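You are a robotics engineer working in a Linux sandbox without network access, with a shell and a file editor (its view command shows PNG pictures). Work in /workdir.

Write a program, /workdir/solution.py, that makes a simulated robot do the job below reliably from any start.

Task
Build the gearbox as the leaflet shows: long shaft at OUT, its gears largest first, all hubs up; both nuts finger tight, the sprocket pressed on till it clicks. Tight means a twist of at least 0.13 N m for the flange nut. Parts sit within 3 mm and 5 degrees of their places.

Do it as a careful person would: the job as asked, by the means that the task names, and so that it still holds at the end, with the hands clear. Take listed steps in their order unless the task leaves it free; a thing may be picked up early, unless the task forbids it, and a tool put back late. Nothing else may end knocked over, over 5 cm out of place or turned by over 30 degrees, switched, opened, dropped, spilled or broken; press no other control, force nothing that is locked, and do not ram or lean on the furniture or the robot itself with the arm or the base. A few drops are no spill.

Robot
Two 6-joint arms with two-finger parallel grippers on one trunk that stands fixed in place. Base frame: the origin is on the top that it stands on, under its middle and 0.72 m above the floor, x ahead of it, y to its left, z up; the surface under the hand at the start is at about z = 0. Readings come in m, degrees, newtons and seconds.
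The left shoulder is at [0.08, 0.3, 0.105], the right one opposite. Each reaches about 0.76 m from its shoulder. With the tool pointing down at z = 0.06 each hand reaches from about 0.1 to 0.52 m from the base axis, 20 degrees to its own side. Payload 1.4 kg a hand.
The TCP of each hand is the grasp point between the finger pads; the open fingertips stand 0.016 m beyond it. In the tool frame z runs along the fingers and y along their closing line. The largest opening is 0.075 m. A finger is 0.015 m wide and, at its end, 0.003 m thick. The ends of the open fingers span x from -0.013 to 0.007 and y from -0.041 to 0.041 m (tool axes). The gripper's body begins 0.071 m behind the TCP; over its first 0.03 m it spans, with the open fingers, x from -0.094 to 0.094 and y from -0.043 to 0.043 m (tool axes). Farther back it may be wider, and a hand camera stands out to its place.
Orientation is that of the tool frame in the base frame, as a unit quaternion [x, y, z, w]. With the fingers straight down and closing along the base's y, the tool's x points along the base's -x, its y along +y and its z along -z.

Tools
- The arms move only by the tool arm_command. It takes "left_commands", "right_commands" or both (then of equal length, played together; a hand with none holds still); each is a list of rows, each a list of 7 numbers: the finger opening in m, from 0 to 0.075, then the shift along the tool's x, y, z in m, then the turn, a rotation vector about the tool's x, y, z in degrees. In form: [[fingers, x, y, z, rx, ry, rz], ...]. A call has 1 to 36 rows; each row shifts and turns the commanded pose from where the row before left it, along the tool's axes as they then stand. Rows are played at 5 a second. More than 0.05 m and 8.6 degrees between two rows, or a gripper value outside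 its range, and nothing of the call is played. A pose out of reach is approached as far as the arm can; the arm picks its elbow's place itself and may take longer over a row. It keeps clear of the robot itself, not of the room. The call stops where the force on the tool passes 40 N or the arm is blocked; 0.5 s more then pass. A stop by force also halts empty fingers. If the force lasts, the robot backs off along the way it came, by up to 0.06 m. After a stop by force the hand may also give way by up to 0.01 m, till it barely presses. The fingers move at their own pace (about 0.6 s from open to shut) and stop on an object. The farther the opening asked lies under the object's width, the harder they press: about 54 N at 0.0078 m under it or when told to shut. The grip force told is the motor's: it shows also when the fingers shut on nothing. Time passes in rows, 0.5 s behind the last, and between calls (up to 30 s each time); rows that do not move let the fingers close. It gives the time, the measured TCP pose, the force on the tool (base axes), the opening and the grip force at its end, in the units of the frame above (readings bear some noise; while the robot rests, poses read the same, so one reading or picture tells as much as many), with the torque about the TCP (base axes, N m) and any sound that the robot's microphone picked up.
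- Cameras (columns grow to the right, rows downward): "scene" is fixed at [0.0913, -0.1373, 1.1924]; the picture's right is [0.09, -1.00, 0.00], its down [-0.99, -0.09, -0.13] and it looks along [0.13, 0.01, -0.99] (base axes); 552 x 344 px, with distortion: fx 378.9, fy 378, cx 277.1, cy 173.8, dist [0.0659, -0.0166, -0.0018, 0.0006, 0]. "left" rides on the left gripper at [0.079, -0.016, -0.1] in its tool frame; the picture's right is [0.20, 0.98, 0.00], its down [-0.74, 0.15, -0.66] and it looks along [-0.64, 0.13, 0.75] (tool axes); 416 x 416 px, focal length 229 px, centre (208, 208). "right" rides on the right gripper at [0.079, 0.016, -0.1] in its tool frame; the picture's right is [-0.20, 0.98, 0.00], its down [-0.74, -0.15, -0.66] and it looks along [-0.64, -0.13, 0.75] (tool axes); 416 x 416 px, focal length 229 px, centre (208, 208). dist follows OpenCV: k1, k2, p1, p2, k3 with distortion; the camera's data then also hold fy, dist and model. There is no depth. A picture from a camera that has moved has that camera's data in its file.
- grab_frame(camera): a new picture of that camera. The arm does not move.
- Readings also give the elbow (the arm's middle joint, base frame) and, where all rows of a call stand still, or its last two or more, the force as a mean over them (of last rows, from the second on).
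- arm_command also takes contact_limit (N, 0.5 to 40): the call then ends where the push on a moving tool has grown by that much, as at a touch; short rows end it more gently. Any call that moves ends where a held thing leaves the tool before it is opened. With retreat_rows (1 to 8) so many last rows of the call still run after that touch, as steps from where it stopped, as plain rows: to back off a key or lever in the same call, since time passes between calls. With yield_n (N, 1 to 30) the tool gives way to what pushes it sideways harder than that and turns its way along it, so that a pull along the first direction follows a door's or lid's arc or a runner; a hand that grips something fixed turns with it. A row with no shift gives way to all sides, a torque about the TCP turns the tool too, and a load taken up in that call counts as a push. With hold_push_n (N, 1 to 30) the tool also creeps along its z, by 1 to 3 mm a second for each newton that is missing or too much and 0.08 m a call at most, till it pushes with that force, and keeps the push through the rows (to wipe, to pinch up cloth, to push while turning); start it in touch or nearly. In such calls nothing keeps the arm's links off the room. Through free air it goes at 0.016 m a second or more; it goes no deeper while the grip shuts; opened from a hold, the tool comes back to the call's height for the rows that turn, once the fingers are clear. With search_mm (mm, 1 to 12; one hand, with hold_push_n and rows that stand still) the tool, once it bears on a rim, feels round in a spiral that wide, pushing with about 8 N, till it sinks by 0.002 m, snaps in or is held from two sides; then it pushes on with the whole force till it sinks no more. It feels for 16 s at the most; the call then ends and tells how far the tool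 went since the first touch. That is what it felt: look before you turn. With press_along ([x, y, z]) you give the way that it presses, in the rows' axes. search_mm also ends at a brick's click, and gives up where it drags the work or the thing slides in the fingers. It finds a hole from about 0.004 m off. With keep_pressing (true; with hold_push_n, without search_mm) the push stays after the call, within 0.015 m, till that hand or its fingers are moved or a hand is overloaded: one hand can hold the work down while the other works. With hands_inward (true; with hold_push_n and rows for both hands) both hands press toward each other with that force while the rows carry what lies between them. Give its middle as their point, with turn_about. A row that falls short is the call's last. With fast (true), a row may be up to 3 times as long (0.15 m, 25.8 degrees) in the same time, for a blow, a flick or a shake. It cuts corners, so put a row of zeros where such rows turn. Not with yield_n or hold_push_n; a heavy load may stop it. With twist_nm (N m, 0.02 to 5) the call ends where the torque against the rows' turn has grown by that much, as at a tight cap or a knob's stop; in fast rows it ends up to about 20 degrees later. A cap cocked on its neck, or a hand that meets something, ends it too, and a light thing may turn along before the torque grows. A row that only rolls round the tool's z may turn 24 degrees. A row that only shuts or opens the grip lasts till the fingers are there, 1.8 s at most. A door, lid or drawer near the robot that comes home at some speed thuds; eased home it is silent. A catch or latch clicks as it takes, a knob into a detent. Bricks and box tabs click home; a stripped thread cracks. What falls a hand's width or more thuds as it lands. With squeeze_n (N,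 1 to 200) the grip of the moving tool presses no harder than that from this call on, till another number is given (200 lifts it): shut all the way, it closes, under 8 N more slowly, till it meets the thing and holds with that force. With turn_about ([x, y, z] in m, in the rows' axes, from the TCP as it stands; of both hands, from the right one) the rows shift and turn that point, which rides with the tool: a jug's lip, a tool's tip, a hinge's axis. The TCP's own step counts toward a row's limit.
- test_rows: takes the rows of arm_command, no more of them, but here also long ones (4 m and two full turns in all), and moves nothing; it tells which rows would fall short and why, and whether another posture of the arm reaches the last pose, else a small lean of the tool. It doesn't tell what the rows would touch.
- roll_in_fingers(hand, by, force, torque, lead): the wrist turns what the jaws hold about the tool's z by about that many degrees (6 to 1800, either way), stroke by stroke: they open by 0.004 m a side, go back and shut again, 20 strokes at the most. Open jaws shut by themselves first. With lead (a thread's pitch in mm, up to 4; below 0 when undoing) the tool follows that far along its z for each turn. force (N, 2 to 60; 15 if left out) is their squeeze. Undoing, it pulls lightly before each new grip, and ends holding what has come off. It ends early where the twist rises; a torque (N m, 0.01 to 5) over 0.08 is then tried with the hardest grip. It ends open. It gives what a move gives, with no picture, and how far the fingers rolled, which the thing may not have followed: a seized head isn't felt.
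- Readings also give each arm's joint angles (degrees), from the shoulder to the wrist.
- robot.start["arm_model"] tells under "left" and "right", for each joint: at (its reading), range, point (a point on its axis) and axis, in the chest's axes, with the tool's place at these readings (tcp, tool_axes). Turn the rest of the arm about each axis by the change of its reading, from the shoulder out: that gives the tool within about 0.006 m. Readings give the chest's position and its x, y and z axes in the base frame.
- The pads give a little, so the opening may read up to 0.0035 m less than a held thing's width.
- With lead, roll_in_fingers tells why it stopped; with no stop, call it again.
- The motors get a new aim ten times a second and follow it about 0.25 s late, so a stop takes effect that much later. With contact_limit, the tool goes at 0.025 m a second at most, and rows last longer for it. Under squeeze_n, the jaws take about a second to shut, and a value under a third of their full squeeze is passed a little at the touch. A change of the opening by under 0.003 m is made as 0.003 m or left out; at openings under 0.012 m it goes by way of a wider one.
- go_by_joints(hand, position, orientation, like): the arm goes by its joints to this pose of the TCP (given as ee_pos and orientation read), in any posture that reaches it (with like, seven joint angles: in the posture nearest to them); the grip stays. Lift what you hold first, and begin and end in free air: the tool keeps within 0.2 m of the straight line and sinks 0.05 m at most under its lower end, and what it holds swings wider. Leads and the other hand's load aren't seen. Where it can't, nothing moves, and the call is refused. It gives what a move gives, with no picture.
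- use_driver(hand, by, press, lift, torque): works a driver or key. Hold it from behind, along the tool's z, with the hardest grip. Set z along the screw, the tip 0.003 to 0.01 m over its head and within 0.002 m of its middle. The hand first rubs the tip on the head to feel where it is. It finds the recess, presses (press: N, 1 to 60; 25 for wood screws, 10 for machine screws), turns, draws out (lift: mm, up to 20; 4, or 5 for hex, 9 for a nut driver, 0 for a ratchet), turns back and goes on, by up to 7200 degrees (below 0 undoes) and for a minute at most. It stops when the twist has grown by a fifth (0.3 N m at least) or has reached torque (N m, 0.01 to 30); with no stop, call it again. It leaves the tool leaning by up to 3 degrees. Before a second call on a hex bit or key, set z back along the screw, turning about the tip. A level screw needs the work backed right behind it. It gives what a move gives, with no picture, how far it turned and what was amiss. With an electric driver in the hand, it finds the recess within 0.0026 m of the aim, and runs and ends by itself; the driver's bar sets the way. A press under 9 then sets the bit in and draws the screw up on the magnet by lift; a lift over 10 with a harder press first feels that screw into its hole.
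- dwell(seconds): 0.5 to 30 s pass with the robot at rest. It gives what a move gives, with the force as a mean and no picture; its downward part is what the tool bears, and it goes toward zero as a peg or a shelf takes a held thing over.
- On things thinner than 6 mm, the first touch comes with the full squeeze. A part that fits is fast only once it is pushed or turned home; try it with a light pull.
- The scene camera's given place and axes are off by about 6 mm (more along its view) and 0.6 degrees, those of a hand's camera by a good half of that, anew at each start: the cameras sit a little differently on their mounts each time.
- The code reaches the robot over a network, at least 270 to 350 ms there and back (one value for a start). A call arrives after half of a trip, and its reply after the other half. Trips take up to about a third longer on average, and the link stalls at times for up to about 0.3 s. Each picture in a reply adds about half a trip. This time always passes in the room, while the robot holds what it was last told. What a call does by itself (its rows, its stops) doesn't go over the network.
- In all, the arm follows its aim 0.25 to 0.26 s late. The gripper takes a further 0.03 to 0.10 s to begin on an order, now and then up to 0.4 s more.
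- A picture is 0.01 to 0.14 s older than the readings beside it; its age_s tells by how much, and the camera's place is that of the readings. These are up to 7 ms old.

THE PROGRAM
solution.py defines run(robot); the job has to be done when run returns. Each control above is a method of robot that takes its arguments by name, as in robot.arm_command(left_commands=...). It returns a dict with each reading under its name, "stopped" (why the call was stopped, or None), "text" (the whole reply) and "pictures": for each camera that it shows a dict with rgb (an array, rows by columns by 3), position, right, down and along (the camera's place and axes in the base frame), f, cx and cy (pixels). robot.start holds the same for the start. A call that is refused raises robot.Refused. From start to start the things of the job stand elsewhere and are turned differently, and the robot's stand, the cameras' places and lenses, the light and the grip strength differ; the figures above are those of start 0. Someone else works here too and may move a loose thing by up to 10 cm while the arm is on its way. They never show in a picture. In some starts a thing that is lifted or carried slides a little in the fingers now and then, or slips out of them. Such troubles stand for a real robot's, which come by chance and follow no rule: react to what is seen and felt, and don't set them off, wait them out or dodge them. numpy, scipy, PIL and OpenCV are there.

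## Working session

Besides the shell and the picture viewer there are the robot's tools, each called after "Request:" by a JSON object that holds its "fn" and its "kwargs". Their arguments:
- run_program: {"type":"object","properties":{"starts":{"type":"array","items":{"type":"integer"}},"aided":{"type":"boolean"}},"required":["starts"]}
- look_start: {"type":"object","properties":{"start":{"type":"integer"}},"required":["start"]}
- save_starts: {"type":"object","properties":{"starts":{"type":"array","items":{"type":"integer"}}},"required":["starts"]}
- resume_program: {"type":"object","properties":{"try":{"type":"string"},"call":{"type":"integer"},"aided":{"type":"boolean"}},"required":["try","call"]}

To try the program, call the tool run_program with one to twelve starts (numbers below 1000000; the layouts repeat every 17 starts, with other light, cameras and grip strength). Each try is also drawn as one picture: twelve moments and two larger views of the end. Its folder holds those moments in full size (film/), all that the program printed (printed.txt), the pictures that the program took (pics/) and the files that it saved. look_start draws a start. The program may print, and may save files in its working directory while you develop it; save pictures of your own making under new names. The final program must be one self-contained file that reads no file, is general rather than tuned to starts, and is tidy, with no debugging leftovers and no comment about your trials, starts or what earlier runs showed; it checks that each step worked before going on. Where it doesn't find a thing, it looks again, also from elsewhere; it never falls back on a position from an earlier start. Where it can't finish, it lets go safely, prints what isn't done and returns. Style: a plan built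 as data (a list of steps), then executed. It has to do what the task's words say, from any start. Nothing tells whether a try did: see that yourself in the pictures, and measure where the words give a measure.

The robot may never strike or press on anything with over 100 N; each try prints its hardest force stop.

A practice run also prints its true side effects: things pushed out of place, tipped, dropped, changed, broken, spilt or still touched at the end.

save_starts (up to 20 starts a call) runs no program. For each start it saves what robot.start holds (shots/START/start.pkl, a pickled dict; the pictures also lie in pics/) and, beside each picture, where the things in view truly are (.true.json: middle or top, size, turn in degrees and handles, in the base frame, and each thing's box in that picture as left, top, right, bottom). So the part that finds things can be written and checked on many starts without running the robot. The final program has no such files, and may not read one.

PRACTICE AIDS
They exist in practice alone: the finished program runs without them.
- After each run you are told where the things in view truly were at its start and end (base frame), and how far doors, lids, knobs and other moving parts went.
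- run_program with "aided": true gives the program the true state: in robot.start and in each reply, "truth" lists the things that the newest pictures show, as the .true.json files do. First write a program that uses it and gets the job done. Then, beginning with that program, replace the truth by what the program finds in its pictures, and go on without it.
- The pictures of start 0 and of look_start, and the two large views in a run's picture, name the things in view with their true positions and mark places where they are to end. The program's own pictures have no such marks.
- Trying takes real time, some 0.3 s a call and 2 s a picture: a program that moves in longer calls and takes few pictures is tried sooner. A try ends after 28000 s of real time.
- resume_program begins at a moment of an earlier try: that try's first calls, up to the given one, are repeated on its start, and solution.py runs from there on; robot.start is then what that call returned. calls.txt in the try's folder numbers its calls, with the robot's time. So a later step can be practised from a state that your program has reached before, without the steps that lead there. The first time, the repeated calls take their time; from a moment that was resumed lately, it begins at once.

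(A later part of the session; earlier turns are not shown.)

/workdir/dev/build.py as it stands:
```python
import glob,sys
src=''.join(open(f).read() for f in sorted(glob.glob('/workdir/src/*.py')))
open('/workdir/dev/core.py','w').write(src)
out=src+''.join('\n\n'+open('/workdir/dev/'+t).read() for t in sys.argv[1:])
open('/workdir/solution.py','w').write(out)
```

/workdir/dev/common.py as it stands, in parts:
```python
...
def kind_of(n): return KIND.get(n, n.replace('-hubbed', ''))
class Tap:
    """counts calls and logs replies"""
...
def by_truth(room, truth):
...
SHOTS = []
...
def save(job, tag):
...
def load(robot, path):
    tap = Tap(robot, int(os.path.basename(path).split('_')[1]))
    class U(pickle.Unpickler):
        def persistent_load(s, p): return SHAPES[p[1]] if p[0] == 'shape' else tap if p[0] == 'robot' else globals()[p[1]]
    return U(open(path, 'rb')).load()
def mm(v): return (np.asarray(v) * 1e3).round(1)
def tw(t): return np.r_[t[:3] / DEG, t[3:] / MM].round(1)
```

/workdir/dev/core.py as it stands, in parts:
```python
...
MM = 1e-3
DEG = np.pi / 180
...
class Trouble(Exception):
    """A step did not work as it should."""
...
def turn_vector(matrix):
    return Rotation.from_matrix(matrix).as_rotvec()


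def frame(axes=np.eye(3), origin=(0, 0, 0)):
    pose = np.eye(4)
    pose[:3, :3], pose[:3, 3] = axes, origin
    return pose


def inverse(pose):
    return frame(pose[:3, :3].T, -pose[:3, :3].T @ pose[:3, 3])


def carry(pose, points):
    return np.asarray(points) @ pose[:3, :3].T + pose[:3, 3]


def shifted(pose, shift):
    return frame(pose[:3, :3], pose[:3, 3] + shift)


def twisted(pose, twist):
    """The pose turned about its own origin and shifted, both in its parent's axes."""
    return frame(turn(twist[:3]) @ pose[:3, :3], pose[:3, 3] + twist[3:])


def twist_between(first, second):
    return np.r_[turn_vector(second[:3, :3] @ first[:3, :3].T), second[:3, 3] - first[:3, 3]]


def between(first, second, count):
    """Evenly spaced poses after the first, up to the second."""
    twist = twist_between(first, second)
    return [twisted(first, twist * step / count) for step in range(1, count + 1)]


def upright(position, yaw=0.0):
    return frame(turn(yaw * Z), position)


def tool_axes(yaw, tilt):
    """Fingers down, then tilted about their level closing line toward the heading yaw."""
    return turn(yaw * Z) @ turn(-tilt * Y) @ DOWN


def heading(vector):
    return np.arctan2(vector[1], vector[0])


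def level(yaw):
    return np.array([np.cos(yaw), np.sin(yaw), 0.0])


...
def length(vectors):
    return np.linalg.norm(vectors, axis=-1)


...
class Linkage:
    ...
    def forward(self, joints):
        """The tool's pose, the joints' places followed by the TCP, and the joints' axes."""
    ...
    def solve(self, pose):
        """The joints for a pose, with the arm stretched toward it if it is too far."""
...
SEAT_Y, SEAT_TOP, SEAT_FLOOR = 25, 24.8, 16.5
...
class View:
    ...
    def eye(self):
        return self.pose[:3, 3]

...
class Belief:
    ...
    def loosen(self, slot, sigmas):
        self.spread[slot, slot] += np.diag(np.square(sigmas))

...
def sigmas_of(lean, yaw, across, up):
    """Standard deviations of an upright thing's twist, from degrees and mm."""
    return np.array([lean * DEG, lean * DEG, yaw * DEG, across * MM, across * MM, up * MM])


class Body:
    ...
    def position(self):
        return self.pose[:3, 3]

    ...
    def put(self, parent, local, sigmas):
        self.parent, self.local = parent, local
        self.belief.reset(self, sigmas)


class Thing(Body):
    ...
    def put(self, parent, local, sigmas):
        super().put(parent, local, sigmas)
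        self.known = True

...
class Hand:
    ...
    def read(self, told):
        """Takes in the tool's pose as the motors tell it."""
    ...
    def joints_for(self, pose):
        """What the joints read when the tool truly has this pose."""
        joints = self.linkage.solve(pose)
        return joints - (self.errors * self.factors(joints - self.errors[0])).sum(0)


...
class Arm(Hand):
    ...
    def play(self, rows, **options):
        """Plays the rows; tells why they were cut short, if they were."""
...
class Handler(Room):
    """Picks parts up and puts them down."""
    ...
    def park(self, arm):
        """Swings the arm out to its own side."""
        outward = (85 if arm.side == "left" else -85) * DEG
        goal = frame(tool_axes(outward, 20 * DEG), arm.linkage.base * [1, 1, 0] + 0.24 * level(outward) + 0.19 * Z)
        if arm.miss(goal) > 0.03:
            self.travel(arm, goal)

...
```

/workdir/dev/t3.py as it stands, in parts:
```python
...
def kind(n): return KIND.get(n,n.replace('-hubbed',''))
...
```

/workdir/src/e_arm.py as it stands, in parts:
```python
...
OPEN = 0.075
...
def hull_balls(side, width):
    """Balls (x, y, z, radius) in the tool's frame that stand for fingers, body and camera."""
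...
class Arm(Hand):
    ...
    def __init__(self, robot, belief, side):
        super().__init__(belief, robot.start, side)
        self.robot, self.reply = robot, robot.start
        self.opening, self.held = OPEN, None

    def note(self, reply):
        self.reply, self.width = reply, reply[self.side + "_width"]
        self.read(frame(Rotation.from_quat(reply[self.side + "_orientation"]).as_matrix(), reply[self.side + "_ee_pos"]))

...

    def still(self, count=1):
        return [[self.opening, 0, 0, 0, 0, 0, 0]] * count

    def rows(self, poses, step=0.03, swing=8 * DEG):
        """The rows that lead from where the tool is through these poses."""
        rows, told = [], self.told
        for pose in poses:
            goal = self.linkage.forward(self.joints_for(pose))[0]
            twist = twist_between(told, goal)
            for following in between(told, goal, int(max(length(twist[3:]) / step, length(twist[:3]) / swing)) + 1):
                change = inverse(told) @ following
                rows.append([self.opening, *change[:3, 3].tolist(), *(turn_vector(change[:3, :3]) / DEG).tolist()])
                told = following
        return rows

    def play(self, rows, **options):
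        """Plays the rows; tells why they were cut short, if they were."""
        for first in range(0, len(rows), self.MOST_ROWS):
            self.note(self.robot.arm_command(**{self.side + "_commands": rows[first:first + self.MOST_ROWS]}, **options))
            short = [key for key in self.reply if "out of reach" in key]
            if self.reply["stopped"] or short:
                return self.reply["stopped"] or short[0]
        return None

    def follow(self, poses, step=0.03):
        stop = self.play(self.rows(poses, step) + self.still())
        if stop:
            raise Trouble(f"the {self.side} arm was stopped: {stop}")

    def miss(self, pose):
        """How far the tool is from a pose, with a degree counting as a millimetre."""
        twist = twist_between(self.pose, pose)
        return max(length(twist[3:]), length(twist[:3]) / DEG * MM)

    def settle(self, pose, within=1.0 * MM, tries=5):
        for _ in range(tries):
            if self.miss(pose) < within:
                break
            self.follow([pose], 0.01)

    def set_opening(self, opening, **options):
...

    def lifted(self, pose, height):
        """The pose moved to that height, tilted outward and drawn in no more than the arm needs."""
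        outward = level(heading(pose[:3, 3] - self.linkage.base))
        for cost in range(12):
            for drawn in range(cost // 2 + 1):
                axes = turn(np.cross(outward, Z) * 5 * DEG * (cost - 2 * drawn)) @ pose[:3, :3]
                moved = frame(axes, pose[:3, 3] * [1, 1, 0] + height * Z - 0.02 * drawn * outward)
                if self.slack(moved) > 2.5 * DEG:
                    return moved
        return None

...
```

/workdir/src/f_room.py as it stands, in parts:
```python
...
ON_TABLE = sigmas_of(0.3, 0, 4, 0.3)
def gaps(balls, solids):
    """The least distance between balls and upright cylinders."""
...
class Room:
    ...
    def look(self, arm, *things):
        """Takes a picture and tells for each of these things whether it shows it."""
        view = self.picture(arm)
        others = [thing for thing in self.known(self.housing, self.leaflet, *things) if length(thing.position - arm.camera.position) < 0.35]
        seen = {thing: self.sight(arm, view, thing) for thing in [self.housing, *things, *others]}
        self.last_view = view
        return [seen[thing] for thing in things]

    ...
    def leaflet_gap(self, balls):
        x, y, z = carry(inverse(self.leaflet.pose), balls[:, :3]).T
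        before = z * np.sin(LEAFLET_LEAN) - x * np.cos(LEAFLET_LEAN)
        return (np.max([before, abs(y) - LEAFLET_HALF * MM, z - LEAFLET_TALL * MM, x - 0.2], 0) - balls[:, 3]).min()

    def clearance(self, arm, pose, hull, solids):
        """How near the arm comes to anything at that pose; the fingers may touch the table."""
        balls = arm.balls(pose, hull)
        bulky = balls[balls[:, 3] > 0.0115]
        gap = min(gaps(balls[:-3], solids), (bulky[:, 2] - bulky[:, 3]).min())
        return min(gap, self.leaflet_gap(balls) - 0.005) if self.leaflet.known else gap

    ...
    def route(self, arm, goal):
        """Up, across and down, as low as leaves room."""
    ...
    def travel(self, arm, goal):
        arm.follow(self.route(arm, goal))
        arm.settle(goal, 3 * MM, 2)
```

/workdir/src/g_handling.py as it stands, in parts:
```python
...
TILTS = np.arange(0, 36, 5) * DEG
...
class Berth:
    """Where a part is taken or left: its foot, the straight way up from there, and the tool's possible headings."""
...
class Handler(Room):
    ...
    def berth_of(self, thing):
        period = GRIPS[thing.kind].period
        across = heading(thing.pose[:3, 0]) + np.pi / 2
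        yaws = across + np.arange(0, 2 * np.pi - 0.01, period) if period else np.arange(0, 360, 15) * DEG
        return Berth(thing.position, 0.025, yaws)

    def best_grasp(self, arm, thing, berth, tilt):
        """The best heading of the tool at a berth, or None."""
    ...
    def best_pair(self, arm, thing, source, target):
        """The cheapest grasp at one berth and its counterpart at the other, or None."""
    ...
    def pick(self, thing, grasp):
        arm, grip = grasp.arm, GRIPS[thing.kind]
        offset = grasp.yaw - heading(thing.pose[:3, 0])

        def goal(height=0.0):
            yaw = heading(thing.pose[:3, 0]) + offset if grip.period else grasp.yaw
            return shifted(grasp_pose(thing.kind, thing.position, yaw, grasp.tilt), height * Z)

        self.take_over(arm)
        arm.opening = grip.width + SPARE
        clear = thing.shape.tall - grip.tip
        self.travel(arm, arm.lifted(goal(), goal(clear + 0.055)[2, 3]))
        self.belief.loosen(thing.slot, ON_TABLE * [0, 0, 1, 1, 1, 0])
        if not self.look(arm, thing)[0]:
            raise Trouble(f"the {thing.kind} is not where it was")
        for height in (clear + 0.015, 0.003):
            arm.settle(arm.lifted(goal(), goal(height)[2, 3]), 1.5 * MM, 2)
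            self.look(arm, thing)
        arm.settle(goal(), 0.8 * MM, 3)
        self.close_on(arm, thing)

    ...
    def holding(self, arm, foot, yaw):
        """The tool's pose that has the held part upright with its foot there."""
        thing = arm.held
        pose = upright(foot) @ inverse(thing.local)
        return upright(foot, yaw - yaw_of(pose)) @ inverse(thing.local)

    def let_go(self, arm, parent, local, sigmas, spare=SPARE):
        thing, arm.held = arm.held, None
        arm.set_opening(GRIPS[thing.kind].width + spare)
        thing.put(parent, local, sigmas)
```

View /workdir/v/b.png

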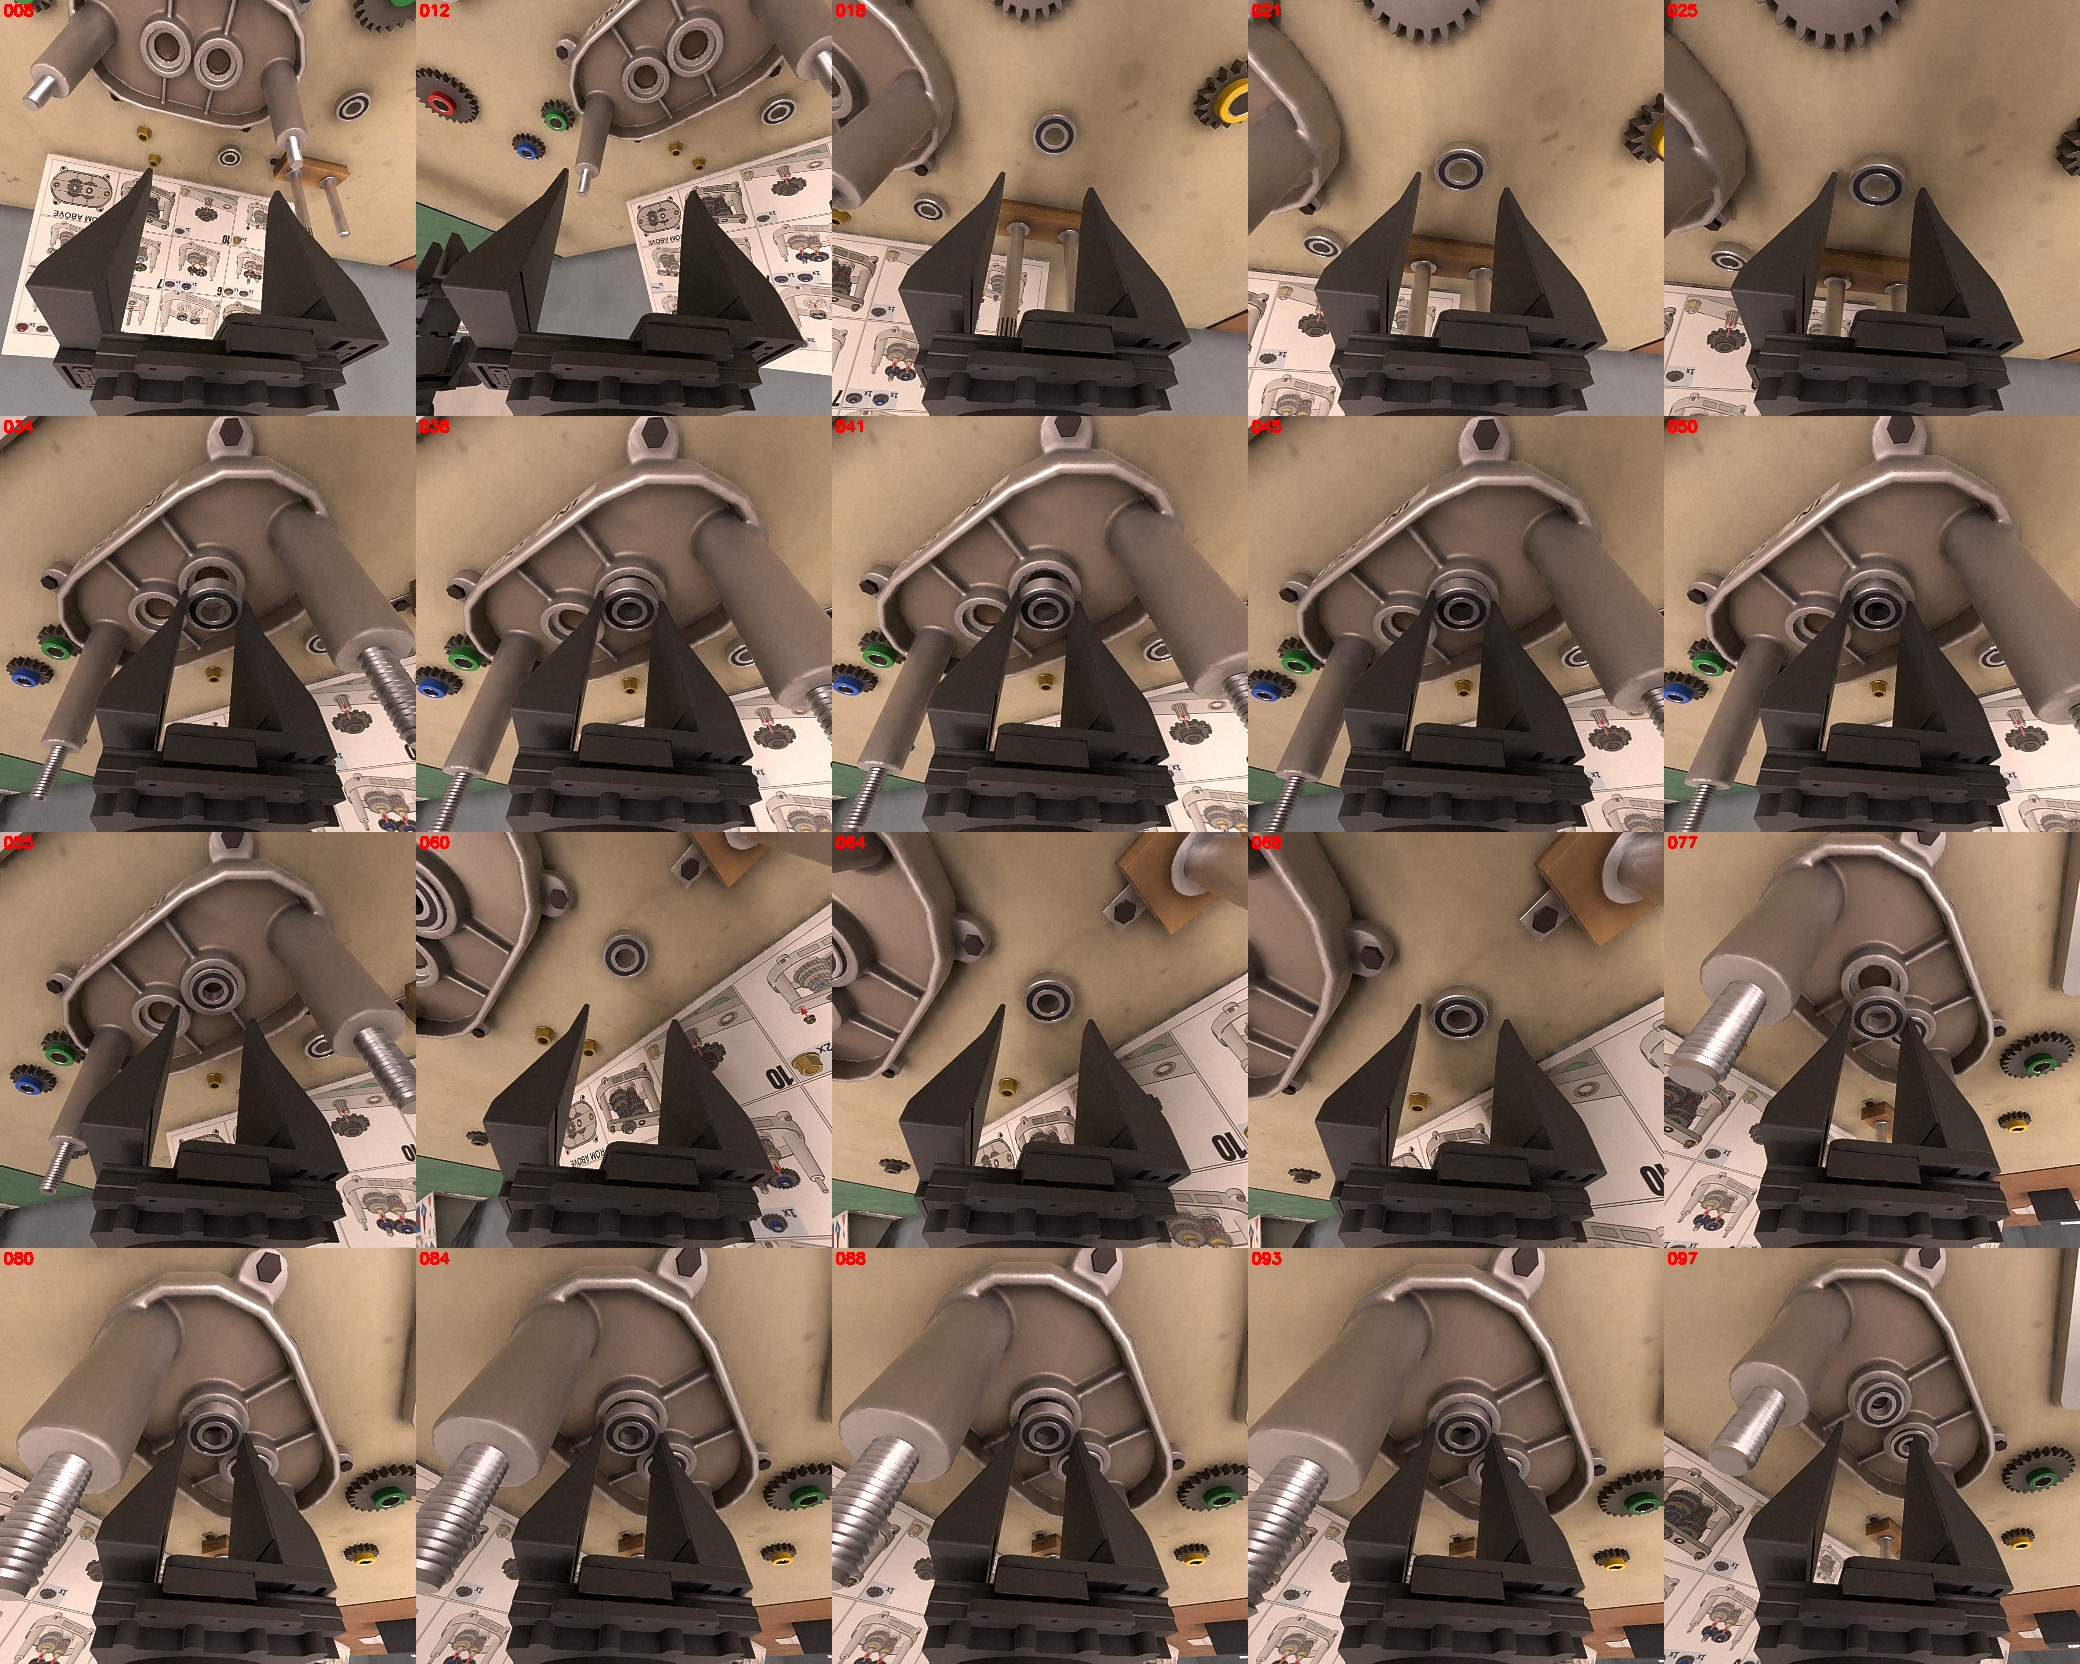

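```bash
cd /workdir; cat > dev/x4.py <<'E'
def run(robot):
    robot = Tap(robot)
    room = Handler(robot); by_truth(room, robot.truth)
    arm = room.arms[0]; K = arm.linkage; LOG = []
    aim = [arm.told.copy()]
    def go(ps, still=0, step=.03):
        rows = []
        for g in ps:
            t = twist_between(aim[0], g)
            for f in between(aim[0], g, int(max(length(t[3:]) / step, length(t[:3]) / (8 * DEG))) + 1):
                c = inverse(aim[0]) @ f; rows.append([.03, *c[:3, 3].tolist(), *(turn_vector(c[:3, :3]) / DEG).tolist()]); aim[0] = f
        arm.play(rows + [[.03, 0, 0, 0, 0, 0, 0]] * still)
    rng = np.random.default_rng(1)
    def F(q): return K.forward(q)[0]
    go([frame(tool_axes(0, 15 * DEG), [.40, .45, .16])])
    base = frame(tool_axes(20 * DEG, 10 * DEG), [.44, .52, .08])
    go([base])
    for rep in range(7):
        for strat in ('half', 'hop', 'dither', 'shake', 'hopslow'):
            goal = shifted(base, rng.normal(0, .004, 3))
            off = twist_between(arm.told, aim[0])
            errs = []; offs = []
            for k in range(5):
                c = twisted(goal, off); q = K.solve(c); w = np.array([1, 1, -1, 1.5, 1.5, 1.5]) * DEG
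                if strat == 'half': go([c], 2)
                if strat == 'hop': go([shifted(c, .012 * Z), shifted(c, .012 * Z), shifted(c, .006 * Z), c], 2)
                if strat == 'hopslow': go([shifted(c, z * MM * Z) for z in (12, 12, 8, 5, 3, 1.5, .5, 0)], 1)
                if strat == 'dither': go([F(q + a * w) for a in (.8, .8, -.6, -.6, .45, .45, -.3, -.3, .2, .2, 0)], 1)
                if strat == 'shake': go([F(q + a * w) for a in (1.2, -1.2, 1.1, -1., .9, -.8, .7, -.6, .5, -.4, .3, -.2, 0)], 1)
                e = twist_between(goal, arm.told); errs.append(e); offs.append(twist_between(arm.told, c))
                off = off - .5 * e if strat == 'half' else np.mean(offs, 0)
            LOG.append((strat, np.array(errs), np.array(offs)))
    pickle.dump(LOG, open('log.pkl', 'wb'))
E
python dev/build.py common.py x4.py; python -c "import solution"
```

```text
(no output)
```

Request:
{"fn": "run_program", "kwargs": {"starts": [8], "aided": true}}

```text
start 8: the program ran to its end; ended at 478 s after 177 calls; force stops 0; side effects: none; picture: runs/010_start8/film.png
truly, at the start (base frame, m): ball bearing middle [0.516, 0.235, 0.006], turned -165.0 degrees; short input shaft middle [0.51, 0.388, 0.059], turned -90.0 degrees; ball bearing middle [0.404, 0.345, 0.006], turned -112.0 degrees; long output shaft middle [0.51, 0.332, 0.07], turned -90.0 degrees; small red-hubbed gear middle [0.225, 0.36, 0.01], turned -116.0 degrees; large red-hubbed gear middle [0.284, -0.083, 0.01], turned -109.0 degrees; small yellow-hubbed gear middle [0.351, 0.458, 0.01], turned -151.0 degrees; large yellow-hubbed gear middle [0.118, 0.013, 0.01], turned 79.0 degrees; large blue-hubbed gear middle [0.232, 0.447, 0.01], turned 46.0 degrees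; small blue-hubbed gear middle [0.39, -0.068, 0.01], turned -39.0 degrees; large green-hubbed gear middle [0.306, 0.308, 0.01], turned -87.0 degrees; small green-hubbed gear middle [0.379, 0.014, 0.01], turned 134.0 degrees; bearing bridge middle [0.25, 0.132, 0.006], turned 82.0 degrees; flange nut middle [0.512, 0.111, 0.006], turned -123.0 degrees; flange nut middle [0.559, 0.127, 0.006], turned 4.0 degrees; drive sprocket middle [0.555, -0.238, 0.008], turned 158.0 degrees
truly, at the end (base frame, m): ball bearing middle [0.516, 0.235, 0.006], turned -165.0 degrees; short input shaft middle [0.51, 0.388, 0.059], turned -90.0 degrees; ball bearing middle [0.404, 0.345, 0.006], turned -112.0 degrees; long output shaft middle [0.51, 0.332, 0.07], turned -90.0 degrees; small red-hubbed gear middle [0.225, 0.36, 0.01], turned -116.0 degrees; large red-hubbed gear middle [0.284, -0.083, 0.01], turned -109.0 degrees; small yellow-hubbed gear middle [0.351, 0.458, 0.01], turned -151.0 degrees; large yellow-hubbed gear middle [0.118, 0.013, 0.01], turned 79.0 degrees; large blue-hubbed gear middle [0.232, 0.447, 0.01], turned 46.0 degrees; small blue-hubbed gear middle [0.39, -0.068, 0.01], turned -39.0 degrees; large green-hubbed gear middle [0.306, 0.308, 0.01], turned -87.0 degrees; small green-hubbed gear middle [0.379, 0.014, 0.01], turned 134.0 degrees; bearing bridge middle [0.25, 0.132, 0.006], turned 82.0 degrees; flange nut middle [0.512, 0.111, 0.006], turned -123.0 degrees; flange nut middle [0.559, 0.127, 0.006], turned 4.0 degrees; drive sprocket middle [0.555, -0.238, 0.008], turned 158.0 degrees
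```

```bash
cd /workdir; cat > dev/t6.py <<'E'
import sys;sys.path.insert(0,'dev')
from u import *
np.set_printoptions(precision=2,linewidth=250)
L=pickle.load(open('runs/010_start8/log.pkl','rb'));U=np.r_[[57.3]*3,[1e3]*3]
for s in ('half', 'hop', 'hopslow','dither', 'shake'):
    e=np.array([l[1] for l in L if l[0]==s])*U;o=np.array([l[2] for l in L if l[0]==s])*U
    print(s,'rms by try',np.sqrt((e[:,:,3:]**2).sum(-1).mean(0)),'offs mean',o.mean((0,1)),'std',o.std((0,1)),'within',(o-o.mean(1,keepdims=True)).std((0,1)))
E
python dev/t6.py
```

```text
half rms by try [3.11 1.94 1.24 0.95 1.19] offs mean [-0.24  0.29 -0.09  0.74 -0.95 -1.94] std [0.17 0.18 0.2  0.61 0.64 1.04] within [0.08 0.16 0.08 0.25 0.37 0.9 ]
hop rms by try [3.66 1.64 1.97 0.93 1.83] offs mean [ 0.13 -0.32 -0.14  0.61 -0.23  1.59] std [0.17 0.19 0.14 0.43 0.54 1.38] within [0.13 0.17 0.11 0.3  0.38 1.11]
hopslow rms by try [2.36 1.07 1.2  1.2  1.17] offs mean [ 0.1  -0.21 -0.18  0.69 -0.44  1.02] std [0.16 0.14 0.16 0.41 0.82 0.88] within [0.11 0.11 0.09 0.31 0.31 0.74]
dither rms by try [2.12 2.7  1.69 1.53 1.26] offs mean [-0.01 -0.05 -0.2   0.77 -0.96 -0.03] std [0.1  0.12 0.12 0.56 0.63 1.36] within [0.1  0.1  0.09 0.51 0.54 1.08]
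shake rms by try [1.45 2.15 1.15 1.36 1.38] offs mean [ 0.02  0.09 -0.08  0.71 -0.84 -0.11] std [0.12 0.14 0.14 0.66 0.64 1.03] within [0.11 0.12 0.11 0.59 0.44 0.83]
```

```bash
cd /workdir; python - <<'E'
p='src/e_arm.py';s=open(p).read()
a=s.index("    def still(self, count=1):");b=s.index("    def lifted(self")
s=s[:a]+'''    def still(self, count=1):
        return [[self.opening, 0, 0, 0, 0, 0, 0]] * count

    def rows(self, poses, step):
        """The rows that take the aim through these poses, allowing for how the tool trails it."""
        rows = []
        for pose in poses:
            goal = twisted(self.linkage.forward(self.joints_for(pose))[0], self.trail)
            twist = twist_between(self.aim, goal)
            for following in between(self.aim, goal, int(max(length(twist[3:]) / step, length(twist[:3]) / (8.4 * DEG))) + 1):
                change = inverse(self.aim) @ following
                rows.append([self.opening, *change[:3, 3].tolist(), *(turn_vector(change[:3, :3]) / DEG).tolist()])
                self.aim = following
        return rows

    def play(self, rows, **options):
        """Plays the rows; tells why they were cut short, if they were."""
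        for first in range(0, len(rows), self.MOST_ROWS):
            self.note(self.robot.arm_command(**{self.side + "_commands": rows[first:first + self.MOST_ROWS]}, **options))
            stop = self.reply["stopped"] or next((key for key in self.reply if "out of reach" in key), None)
            if stop:
                self.aim = twisted(self.told, self.trail)
                return stop
        return None

    def follow(self, poses, step=0.045):
        stop = self.play(self.rows(poses, step) + self.still())
        if stop:
            raise Trouble(f"the {self.side} arm was stopped: {stop}")

    def miss(self, pose):
        """How far the tool is from a pose, with a degree counting as a millimetre."""
        twist = twist_between(self.pose, pose)
        return max(length(twist[3:]), length(twist[:3]) / DEG * MM)

    def learn_trail(self, gain):
        self.trail += gain * (twist_between(self.told, self.aim) - self.trail)

    def settle(self, pose, within=1.0 * MM, tries=4):
        """Brings the tool to a pose in free air. The joints stick and slip, so corrections are damped."""
        for _ in range(tries):
            if self.miss(pose) < within:
                break
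            gap = twist_between(self.pose, pose)
            self.follow([twisted(pose, -gap * MM / length(gap[3:]) * 2), pose] if length(gap[3:]) > 6 * MM else [pose], 0.015)
            self.learn_trail(0.6)

    def set_opening(self, opening, **options):
        self.opening = float(np.clip(opening, 0, OPEN))
        self.play(self.still(3), **options)

'''+s[b:]
s=s.replace("        self.opening, self.held = OPEN, None\n","        self.opening, self.held = OPEN, None\n        self.aim, self.trail = self.told, np.zeros(6)\n")
open(p,'w').write(s)
p='src/f_room.py';s=open(p).read()
s=s.replace('''        arm.follow(self.route(arm, goal))
        arm.settle(goal, 3 * MM, 2)''','''        arm.follow(self.route(arm, goal))
        arm.learn_trail(0.9)
        arm.settle(goal, 5 * MM, 2)''')
open(p,'w').write(s)
p='src/g_handling.py';s=open(p).read()
s+='''
    def free_spots(self, thing, arms):
        """Places on the table that these arms reach and that leave the most room round the thing."""
        own = thing.solids()
        balls, solids = np.c_[own[:, :2] - thing.position[:2], np.full(len(own), 0.005), own[:, 2]], self.solids(thing)
        spots = []
        for spot in itertools.product(np.arange(0.14, 0.48, 0.02), np.arange(-0.5, 0.51, 0.02), [0.0]):
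            reaches = [length((spot - arm.linkage.base)[:2]) for arm in arms]
            if min(reaches) > 0.24 and max(reaches) < 0.48 and self.leaflet_gap(balls + [*spot, 0]) > 0.08:
                room = gaps(balls + [*spot, 0], solids)
                if room > 0.012:
                    spots.append((0.2 * max(max(reaches), 0.36) - room + 0.02 * length(spot - thing.position), spot))
        chosen = []
        for _, spot in sorted(spots):
            if all(length(np.subtract(spot, other)) > 0.035 for other in chosen):
                chosen.append(np.array(spot))
        return chosen[:10]

    def fetch(self, thing, arm, target):
        """Gets the thing into this arm's hand, by way of the table if it can't take it as the target needs."""
        for _ in range(3):
            source = self.berth_of(thing)
            direct = self.best_pair(arm, thing, source, target)
            cost, detour = total(direct) - 2.0, None
            for giver in self.arms if cost > 1.0 and "shaft" not in thing.kind else ():
                if all(self.best_grasp(giver, thing, source, tilt) is None for tilt in TILTS):
                    continue
                for spot in self.free_spots(thing, [arm, giver]):
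                    stage = Berth(spot, 0.025, source.yaws)
                    onward = self.best_pair(arm, thing, stage, target)
                    there = total(onward) < cost and self.best_pair(giver, thing, source, stage)
                    if there and total(onward) + total(there) / 2 < cost:
                        cost, detour = total(onward) + total(there) / 2, (spot, *there)
                        if total(onward) < 3.0:
                            break
            if detour:
                spot, take, leave = detour
                self.pick(thing, take)
                self.put_down(take.arm, spot, leave.yaw)
            elif direct:
                self.pick(thing, direct[0])
                return direct[1]
            else:
                break
        raise Trouble(f"found no way to take the {thing.kind}")

    def put_down(self, arm, spot, yaw):
        thing = arm.held
        self.travel(arm, self.holding(arm, spot + 0.02 * Z, yaw))
        self.look(arm, thing)
        arm.follow([self.holding(arm, spot + height * Z, yaw) for height in (0.008, 0.003, 0, -0.002, -0.003)])
        self.let_go(arm, None, upright(thing.position * [1, 1, 0], heading(thing.pose[:3, 0])), ON_TABLE + [0, 0, 3 * DEG, 0, 0, 0])
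        arm.follow([shifted(arm.pose, 0.025 * Z)])


def total(pair):
    return pair[0].cost + pair[1].cost if pair else np.inf
'''
s=s.replace("arm.settle(goal(), 0.8 * MM, 3)","arm.settle(goal(), 1.2 * MM, 5)").replace("for height in (clear + 0.015, 0.003):","for height in (clear + 0.008,):")
open(p,'w').write(s)
E
cat > dev/xh.py <<'E'
def calibrate(room, arm):
    H = room.housing
    room.look(arm)
    yaw = heading(H.position - arm.linkage.base)
    for dx, dy, z, dyaw, tilt in ((-.03, 0, .19, 0, 20), (0, .03, .18, 25, 15), (-.02, -.02, .18, -25, 20)):
        room.travel(arm, frame(tool_axes(yaw + dyaw * DEG, tilt * DEG), H.position + [dx, dy, z])); room.look(arm)
def at(room, y, z): return carry(room.housing.pose, np.array([0, y, z]) * MM)
def rel(room, th): return tw(twist_between(np.eye(4), inverse(room.housing.pose) @ th.pose))
def tr(room, th):
    c = [t for t in room.robot.truth or [] if kind_of(t['name']) == th.kind]
    t = min(c, key=lambda t: length(np.array(t['centre']) - th.position), default=None)
    return t and (t['centre'], t['foot_top_z'], t['tilt'], t['yaw'])
def named(room, kind, k=0): return [t for t in room.things if t.kind == kind][k]
def push(room, arm, foot, yaw, step=.002, still=2):
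    st = arm.play(arm.rows([room.holding(arm, foot, yaw)], step) + arm.still(still))
    print('   push to', mm(foot[2]), st, rel(room, arm.held), arm.force, arm.width, arm.reply.get('sound', ''))
    return arm.held.position[2]
def spiral(room, arm, foot, yaw, R=.003):
    pts = [foot + R * min(1, (k + 2) / 16) * level(k * 1.05) for k in range(20)] + [foot]
    st = arm.play(arm.rows([room.holding(arm, p, yaw) for p in pts], .01) + arm.still(1))
    print('   spiral', st, rel(room, arm.held), arm.force)
    return arm.held.position[2]
def insert(room, arm, mouth, yaw, others=(), view=.018):
    th = arm.held
    room.travel(arm, arm.lifted(room.holding(arm, mouth(), yaw), room.holding(arm, mouth(), yaw)[2, 3] + view))
    print('  look', room.look(arm, th, *others), rel(room, th), tw(twist_between(np.eye(4), th.local))[3:], tr(room, th), [(rel(room, o), tr(room, o)) for o in others])
    for attempt in range(3):
        for k in range(3):
            arm.settle(room.holding(arm, mouth() + .005 * Z, yaw), .8 * MM, 3)
            s = room.look(arm, th, *others); err = th.position - mouth()
            print('  look', s, mm(err), tr(room, th))
            if length(err[:2]) < .7 * MM: break
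        z = push(room, arm, mouth() - .007 * Z, yaw)
        if z > mouth()[2] - .002: z = spiral(room, arm, mouth() - .008 * Z, yaw)
        if z < mouth()[2] - .002: return True
        arm.follow([room.holding(arm, mouth() + .008 * Z, yaw)])
    raise Trouble('not in')
def release(room, arm, y, z, spare=.008, rise=.03, sig=(2, 0, .6, 3)):
    th = arm.held
    arm.follow([shifted(arm.pose, -.001 * Z)])
    room.let_go(arm, room.housing, upright(np.array([0, y, z]) * MM), sigmas_of(*sig), spare)
    arm.follow([shifted(arm.pose, rise * Z)], .015)
    print('  after', room.look(arm, th), rel(room, th), tr(room, th))
def do_bearing(room, arm, b, y):
    hy = heading(room.housing.pose[:3, 0]); t0 = time.time()
    leave = room.fetch(b, arm, Berth(at(room, y, 22), .02, hy + np.arange(-30, 31, 15) * DEG, .008, .008))
    print(b.kind, 'fetched', arm.width, leave.yaw / DEG, leave.tilt / DEG, leave.cost)
    insert(room, arm, lambda: at(room, y, SEAT_TOP), leave.yaw)
    push(room, arm, at(room, y, 14), leave.yaw)
    release(room, arm, y, 16.5)
def do_shaft(room, arm, s, y):
    hy = heading(room.housing.pose[:3, 0])
    leave = room.fetch(s, arm, Berth(at(room, y, 14), .02, hy + np.arange(-30, 31, 15) * DEG, .008))
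    print(s.kind, 'fetched', arm.width, leave.yaw / DEG, leave.tilt / DEG, leave.cost)
    arm.follow([shifted(arm.pose, .022 * Z)], .004)
    insert(room, arm, lambda: at(room, y, 27.5), leave.yaw)
    push(room, arm, at(room, y, 8), leave.yaw)
    release(room, arm, y, 13.5, rise=.07, sig=(1, 0, .3, 1))
def do_gear(room, arm, g, shaft, y, z):
    hy = heading(room.housing.pose[:3, 0]); top = lambda: carry(shaft.pose, shaft.shape.tall * Z + .0015 * Z)
    low = max(z, top()[2] / MM - 88)
    leave = room.fetch(g, arm, Berth(at(room, y, low + 15), top()[2] + .008 - (low + 15) * MM, hy + np.arange(-30, 31, 15) * DEG, .008))
    print(g.kind, 'fetched', arm.width, leave.yaw / DEG, leave.tilt / DEG, leave.cost)
    room.belief.loosen(shaft.slot, sigmas_of(.5, 0, 0, 0))
    insert(room, arm, top, leave.yaw, (shaft,), .03)
    hull, solids = hull_balls(arm.side, .034), room.solids(g)
    for low in np.arange(z, 130, 2):
        if room.clearance(arm, room.holding(arm, at(room, y, low), leave.yaw), hull, solids) > .003: break
    push(room, arm, at(room, y, low + 20), leave.yaw, .01, 0)
    push(room, arm, at(room, y, low - (4 if low == z else 0)), leave.yaw, .004)
    release(room, arm, y, z, rise=.03)
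GEARS = [('large red gear', -25, 0), ('small red gear', 25, 0), ('large yellow gear', -25, 1), ('small yellow gear', 25, 1), ('large blue gear', 25, 2), ('small blue gear', -25, 2), ('large green gear', 25, 3), ('small green gear', -25, 3)]
E
cat > dev/x5.py <<'E'
def run(robot):
    robot = Tap(robot)
    room = Handler(robot); by_truth(room, robot.truth)
    try:
        arm = room.arms[0]
        calibrate(room, arm)
        for k, y in ((0, -25), (1, 25)):
            do_bearing(room, arm, named(room, 'bearing', k), y); save(room, 'bearing')
        L, S = named(room, 'long shaft'), named(room, 'short shaft')
        do_shaft(room, arm, S, 25); save(room, 'shaft')
        do_shaft(room, arm, L, -25); save(room, 'shaft')
        for n, y, lv in GEARS:
            do_gear(room, arm, named(room, n), L if y < 0 else S, y, 30 + 19 * lv); save(room, 'gear')
    finally:
        pickle.dump(SHOTS, open('shots.pkl', 'wb'))
E
python dev/build.py common.py xh.py x5.py; python -c "import solution"
```

```text
(no output)
```

Request:
{"fn": "run_program", "kwargs": {"starts": [8], "aided": true}}

```text
start 8: the program crashed; ended at 86 s after 46 calls; force stops 0; side effects: none; picture: runs/011_start8/film.png
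truly, at the start (base frame, m): ball bearing middle [0.516, 0.235, 0.006], turned -165.0 degrees; short input shaft middle [0.51, 0.388, 0.059], turned -90.0 degrees; ball bearing middle [0.404, 0.345, 0.006], turned -112.0 degrees; long output shaft middle [0.51, 0.332, 0.07], turned -90.0 degrees; small red-hubbed gear middle [0.225, 0.36, 0.01], turned -116.0 degrees; large red-hubbed gear middle [0.284, -0.083, 0.01], turned -109.0 degrees; small yellow-hubbed gear middle [0.351, 0.458, 0.01], turned -151.0 degrees; large yellow-hubbed gear middle [0.118, 0.013, 0.01], turned 79.0 degrees; large blue-hubbed gear middle [0.232, 0.447, 0.01], turned 46.0 degrees; small blue-hubbed gear middle [0.39, -0.068, 0.01], turned -39.0 degrees; large green-hubbed gear middle [0.306, 0.308, 0.01], turned -87.0 degrees; small green-hubbed gear middle [0.379, 0.014, 0.01], turned 134.0 degrees; bearing bridge middle [0.25, 0.132, 0.006], turned 82.0 degrees; flange nut middle [0.512, 0.111, 0.006], turned -123.0 degrees; flange nut middle [0.559, 0.127, 0.006], turned 4.0 degrees; drive sprocket middle [0.555, -0.238, 0.008], turned 158.0 degrees
truly, at the end (base frame, m): ball bearing middle [0.522, 0.224, 0.006], turned -162.0 degrees; short input shaft middle [0.51, 0.388, 0.059], turned -90.0 degrees; ball bearing middle [0.395, 0.135, 0.022], turned 172.0 degrees; long output shaft middle [0.51, 0.332, 0.07], turned -90.0 degrees; small red-hubbed gear middle [0.225, 0.36, 0.01], turned -116.0 degrees; large red-hubbed gear middle [0.284, -0.083, 0.01], turned -109.0 degrees; small yellow-hubbed gear middle [0.351, 0.458, 0.01], turned -151.0 degrees; large yellow-hubbed gear middle [0.118, 0.013, 0.01], turned 79.0 degrees; large blue-hubbed gear middle [0.232,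 0.447, 0.01], turned 46.0 degrees; large green-hubbed gear middle [0.306, 0.308, 0.01], turned -87.0 degrees; bearing bridge middle [0.25, 0.132, 0.006], turned 82.0 degrees; flange nut middle [0.512, 0.111, 0.006], turned -123.0 degrees; flange nut middle [0.559, 0.127, 0.006], turned 4.0 degrees; drive sprocket middle [0.555, -0.238, 0.008], turned 158.0 degrees; leaflet middle [0.688, 0.175, 0.133], turned -90.0 degrees; clogged filter element middle [0.365, -0.805, 0.038], turned -90.0 degrees
bearing fetched 0.0335 30.047281281949328 0.0 0.7184777094087166
  look [True] [ -0.6  -1.  172.7   2.3 -21.   44.7] [ 1.5 -0.  18. ] ([0.397, 0.139, 0.05], [0.044, 0.055], 0, 172.0) []
  look [True] [1.  1.3 4.4] ([0.396, 0.136, 0.034], [0.029, 0.04], 0, 173.0)
  look [True] [-0.  -0.7  3.7] ([0.395, 0.134, 0.033], [0.028, 0.039], 1, 173.0)
   push to 17.7 None [ -0.2   0.2 172.8   0.2 -24.6  23. ] [1.3 0.6 2.1] 0.0335 
   spiral None [ -0.2   0.2 172.7   0.3 -24.5  21.3] [ 1.5 -0.1  2.4]
   push to 13.9 None [ -0.4   0.3 172.7   0.4 -24.7  21.1] [ 1.2 -0.2  3.8] 0.0335 
  after [True] [  0.    0.4   0.    0.1 -25.   16.8] ([0.395, 0.135, 0.022], [0.016, 0.027], 0, 172.0)
== saved 33 bearing
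bearing fetched 0.0335 -29.94976092561861 0.0 0.24140601071757467
Traceback (most recent call last):
  File "solution.py", line 1317, in run
    do_bearing(room, arm, named(room, 'bearing', k), y); save(room, 'bearing')
    ~~~~~~~~~~^^^^^^^^^^^^^^^^^^^^^^^^^^^^^^^^^^^^^^^^^
  File "solution.py", line 1283, in do_bearing
    insert(room, arm, lambda: at(room, y, SEAT_TOP), leave.yaw)
    ~~~~~~^^^^^^^^^^^^^^^^^^^^^^^^^^^^^^^^^^^^^^^^^^^^^^^^^^^^^
  File "solution.py", line 1260, in insert
    room.travel(arm, arm.lifted(room.holding(arm, mouth(), yaw), room.holding(arm, mouth(), yaw)[2, 3] + view))
    ~~~~~~~~~~~^^^^^^^^^^^^^^^^^^^^^^^^^^^^^^^^^^^^^^^^^^^^^^^^^^^^^^^^^^^^^^^^^^^^^^^^^^^^^^^^^^^^^^^^^^^^^^^^
  File "solution.py", line 971, in travel
    arm.follow(self.route(arm, goal))
    ~~~~~~~~~~^^^^^^^^^^^^^^^^^^^^^^^
  File "solution.py", line 800, in follow
    raise Trouble(f"the {self.side} arm was stopped: {stop}")
<run_path>.Trouble: the left arm was stopped: stopped in row 5 (left hand): the held thing left the tool; the commanded pose is now the measured one
```

```bash
cd /workdir; cat > dev/rep.sh <<'E'
#!/bin/bash
# rep.sh run from to
awk -v a=$2 -v b=$3 '$1>=a && $1<=b' runs/$1_*/replies.txt | grep -v grab_frame | sed "s/'left_//g; s/'right_//g; s/\"left joints allow[^]]*]//; s/\"right joints allow[^]]*]//; s/orientation': [^]]*], //; s/'stopped': None, //; s/arm_command //; s/joint angles': [^]]*],//;s/'//g; s/contact_//" | cut -c1-${4:-330}
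E
chmod +x dev/rep.sh; dev/rep.sh 011 33 50
```

```text
34 {commands: 19} {t: 69.4, ee_pos: [0.5196, 0.2212, 0.0855], force: [3.7, -1.8, -0.2], torque: [0.01, 0.03, 0.04], width: 0.0515, grasp_force: 0.1,  }
35 {commands: 3} {t: 70.9, ee_pos: [0.5232, 0.2257, 0.0918], force: [-0.9, 0.2, -0.8], torque: [-0.04, 0.0, 0.01], width: 0.0515, grasp_force: 0.0,  }
37 {commands: 6} {t: 73.8, ee_pos: [0.5238, 0.2303, 0.0416], force: [-1.6, 0.1, -0.2], torque: [-0.03, 0.02, -0.01], width: 0.0515, grasp_force: 0.1,  }
38 {commands: 2} {t: 75.1, ee_pos: [0.524, 0.2303, 0.0406], force: [0.8, -0.7, 0.7], torque: [-0.02, 0.0, 0.01], width: 0.0515, grasp_force: 0.0,  }
40 {commands: 3} {t: 77.3, ee_pos: [0.5215, 0.2307, 0.0204], force: [2.1, 0.4, 0.9], torque: [0.0, 0.0, -0.02], width: 0.0515, grasp_force: 0.0,  }
41 {commands: 2} {t: 78.6, ee_pos: [0.5216, 0.2306, 0.02], force: [3.0, -1.7, 0.9], torque: [0.0, 0.02, 0.0], width: 0.0515, grasp_force: 0.2,  }
42 {commands: 2} {t: 79.9, ee_pos: [0.5218, 0.2294, 0.0208], force: [7.3, -1.1, 0.8], torque: [-0.03, 0.04, 0.03], width: 0.0515, grasp_force: 0.1,  }
43 {commands: 2} {t: 81.2, ee_pos: [0.5213, 0.2305, 0.0207], force: [-1.5, -0.5, -1.0], torque: [0.01, -0.01, 0.01], width: 0.0515, grasp_force: 0.0,  }
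44 {commands: 2} {t: 82.4, ee_pos: [0.5218, 0.2305, 0.0233], force: [-2.4, 1.6, -0.7], torque: [-0.03, -0.01, -0.01], width: 0.0515, grasp_force: 0.0,  }
45 {commands: 3} {t: 84.1, ee_pos: [0.5223, 0.2306, 0.0242], force: [-1.9, 0.7, -0.5], mean force: [-1.92, 0.38, -0.12], torque: [-0.01, 0.0, -0.01], width: 0.0335, grasp_force: 50.3,  }
46 {commands: 12} {stopped: stopped in row 5 (left hand): the held thing left the tool; the commanded pose is now the measured one, t: 86.1, ee_pos: [0.4881, 0.2149, 0.1071], force: [2.4, -0.3, 0.0], torque: [0.02, 0.02, -0.05], width: 0.0, grasp_force: 31.6,  , stopped in row 5 (left hand): the held thing left the tool; the com
```

View /workdir/runs/011_start8/film.png

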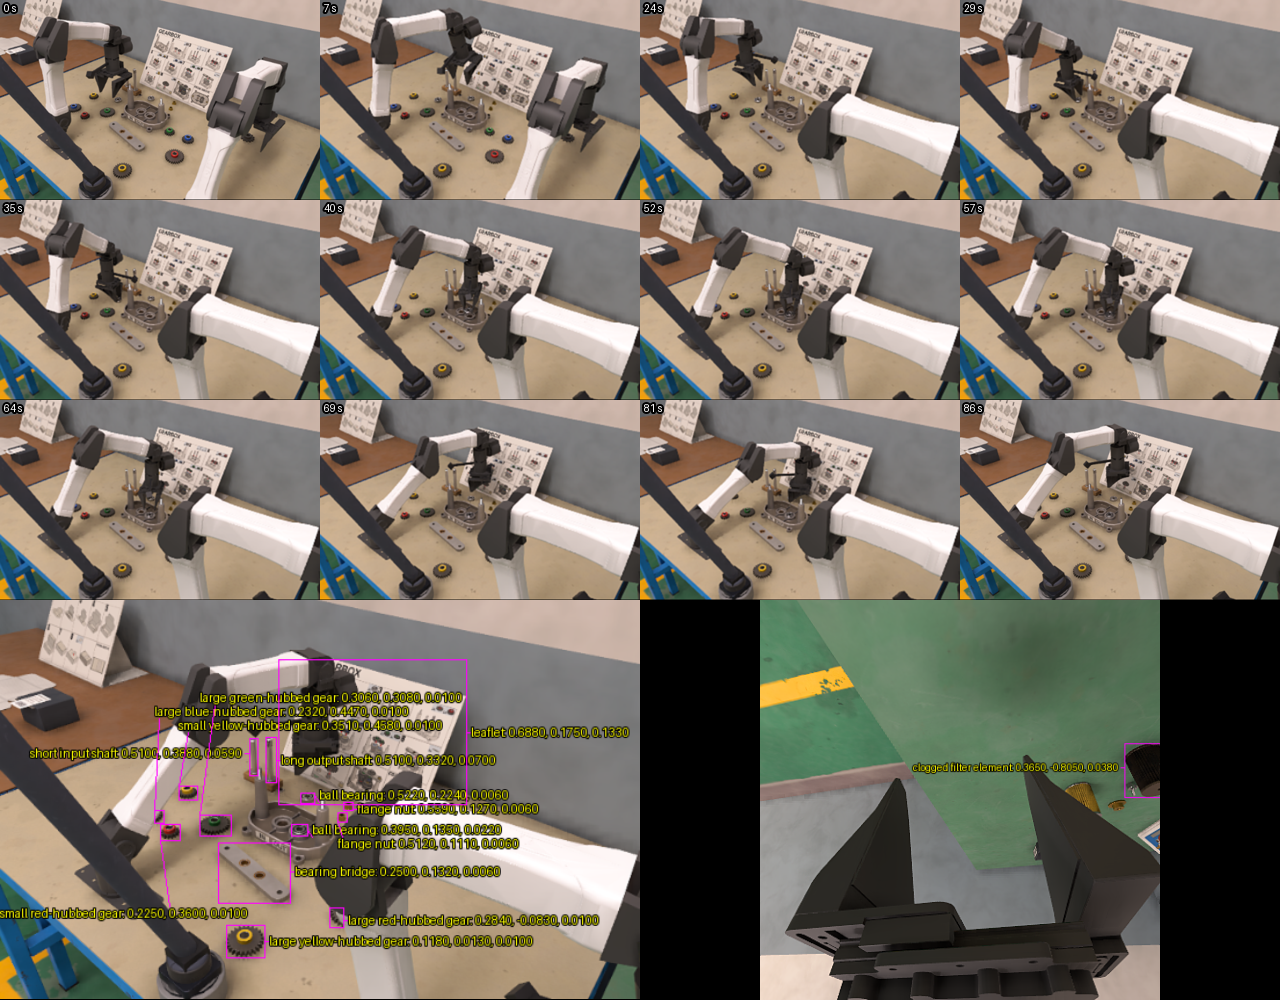

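```bash
cd /workdir; cat >> dev/xh.py <<'E'
def relocate(room, th):
    room.robot.grab_frame(camera='scene')
    c = [t for t in room.robot.truth if kind_of(t['name']) == th.kind and t['foot_top_z'][0] < .008]
    others = [o for o in room.things if o.kind == th.kind and o is not th]
    c = [t for t in c if all(length(np.array(t['centre'])[:2] - o.position[:2]) > .015 for o in others)]
    print('relocate', c)
    t = c[0]
    th.put(None, upright([*t['centre'][:2], t['foot_top_z'][0]], (t['yaw'] - (90 if th.kind == 'bridge' else 0)) * DEG), sigmas_of(.3, 30 if th.kind in ('nut', 'sprocket') else 2 if th.kind == 'bridge' else 0, 4, .3))
def tried(room, fn, arm, th, *a):
    for k in range(3):
        try:
            fn(room, arm, th, *a); save(room, th.kind.replace(' ', '-')); return
        except Trouble as e:
            print('TROUBLE', e)
            if 'left the tool' not in str(e) and 'not where' not in str(e) and 'close on' not in str(e): raise
            for x in room.arms:
                x.held = None; th.known = False; x.set_opening(.06); room.park(x)
            relocate(room, th)
E
cat > dev/x5.py <<'E'
def run(robot):
    room = load(robot, '/workdir/runs/011_start8/state_33_bearing.pkl')
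    try:
        arm = room.arms[0]
        tried(room, do_bearing, arm, named(room, 'bearing', 1), 25)
        L, S = named(room, 'long shaft'), named(room, 'short shaft')
        tried(room, do_shaft, arm, S, 25)
        tried(room, do_shaft, arm, L, -25)
        for n, y, lv in GEARS:
            tried(room, do_gear, arm, named(room, n), L if y < 0 else S, y, 30 + 19 * lv)
    finally:
        pickle.dump(SHOTS, open('shots.pkl', 'wb'))
E
python dev/build.py common.py xh.py x5.py; python -c "import solution"; sed -n 32,34p runs/011_start8/calls.txt
```

```text
32 63.5 s arm_command
33 63.9 s grab_frame
34 69.4 s arm_command
```

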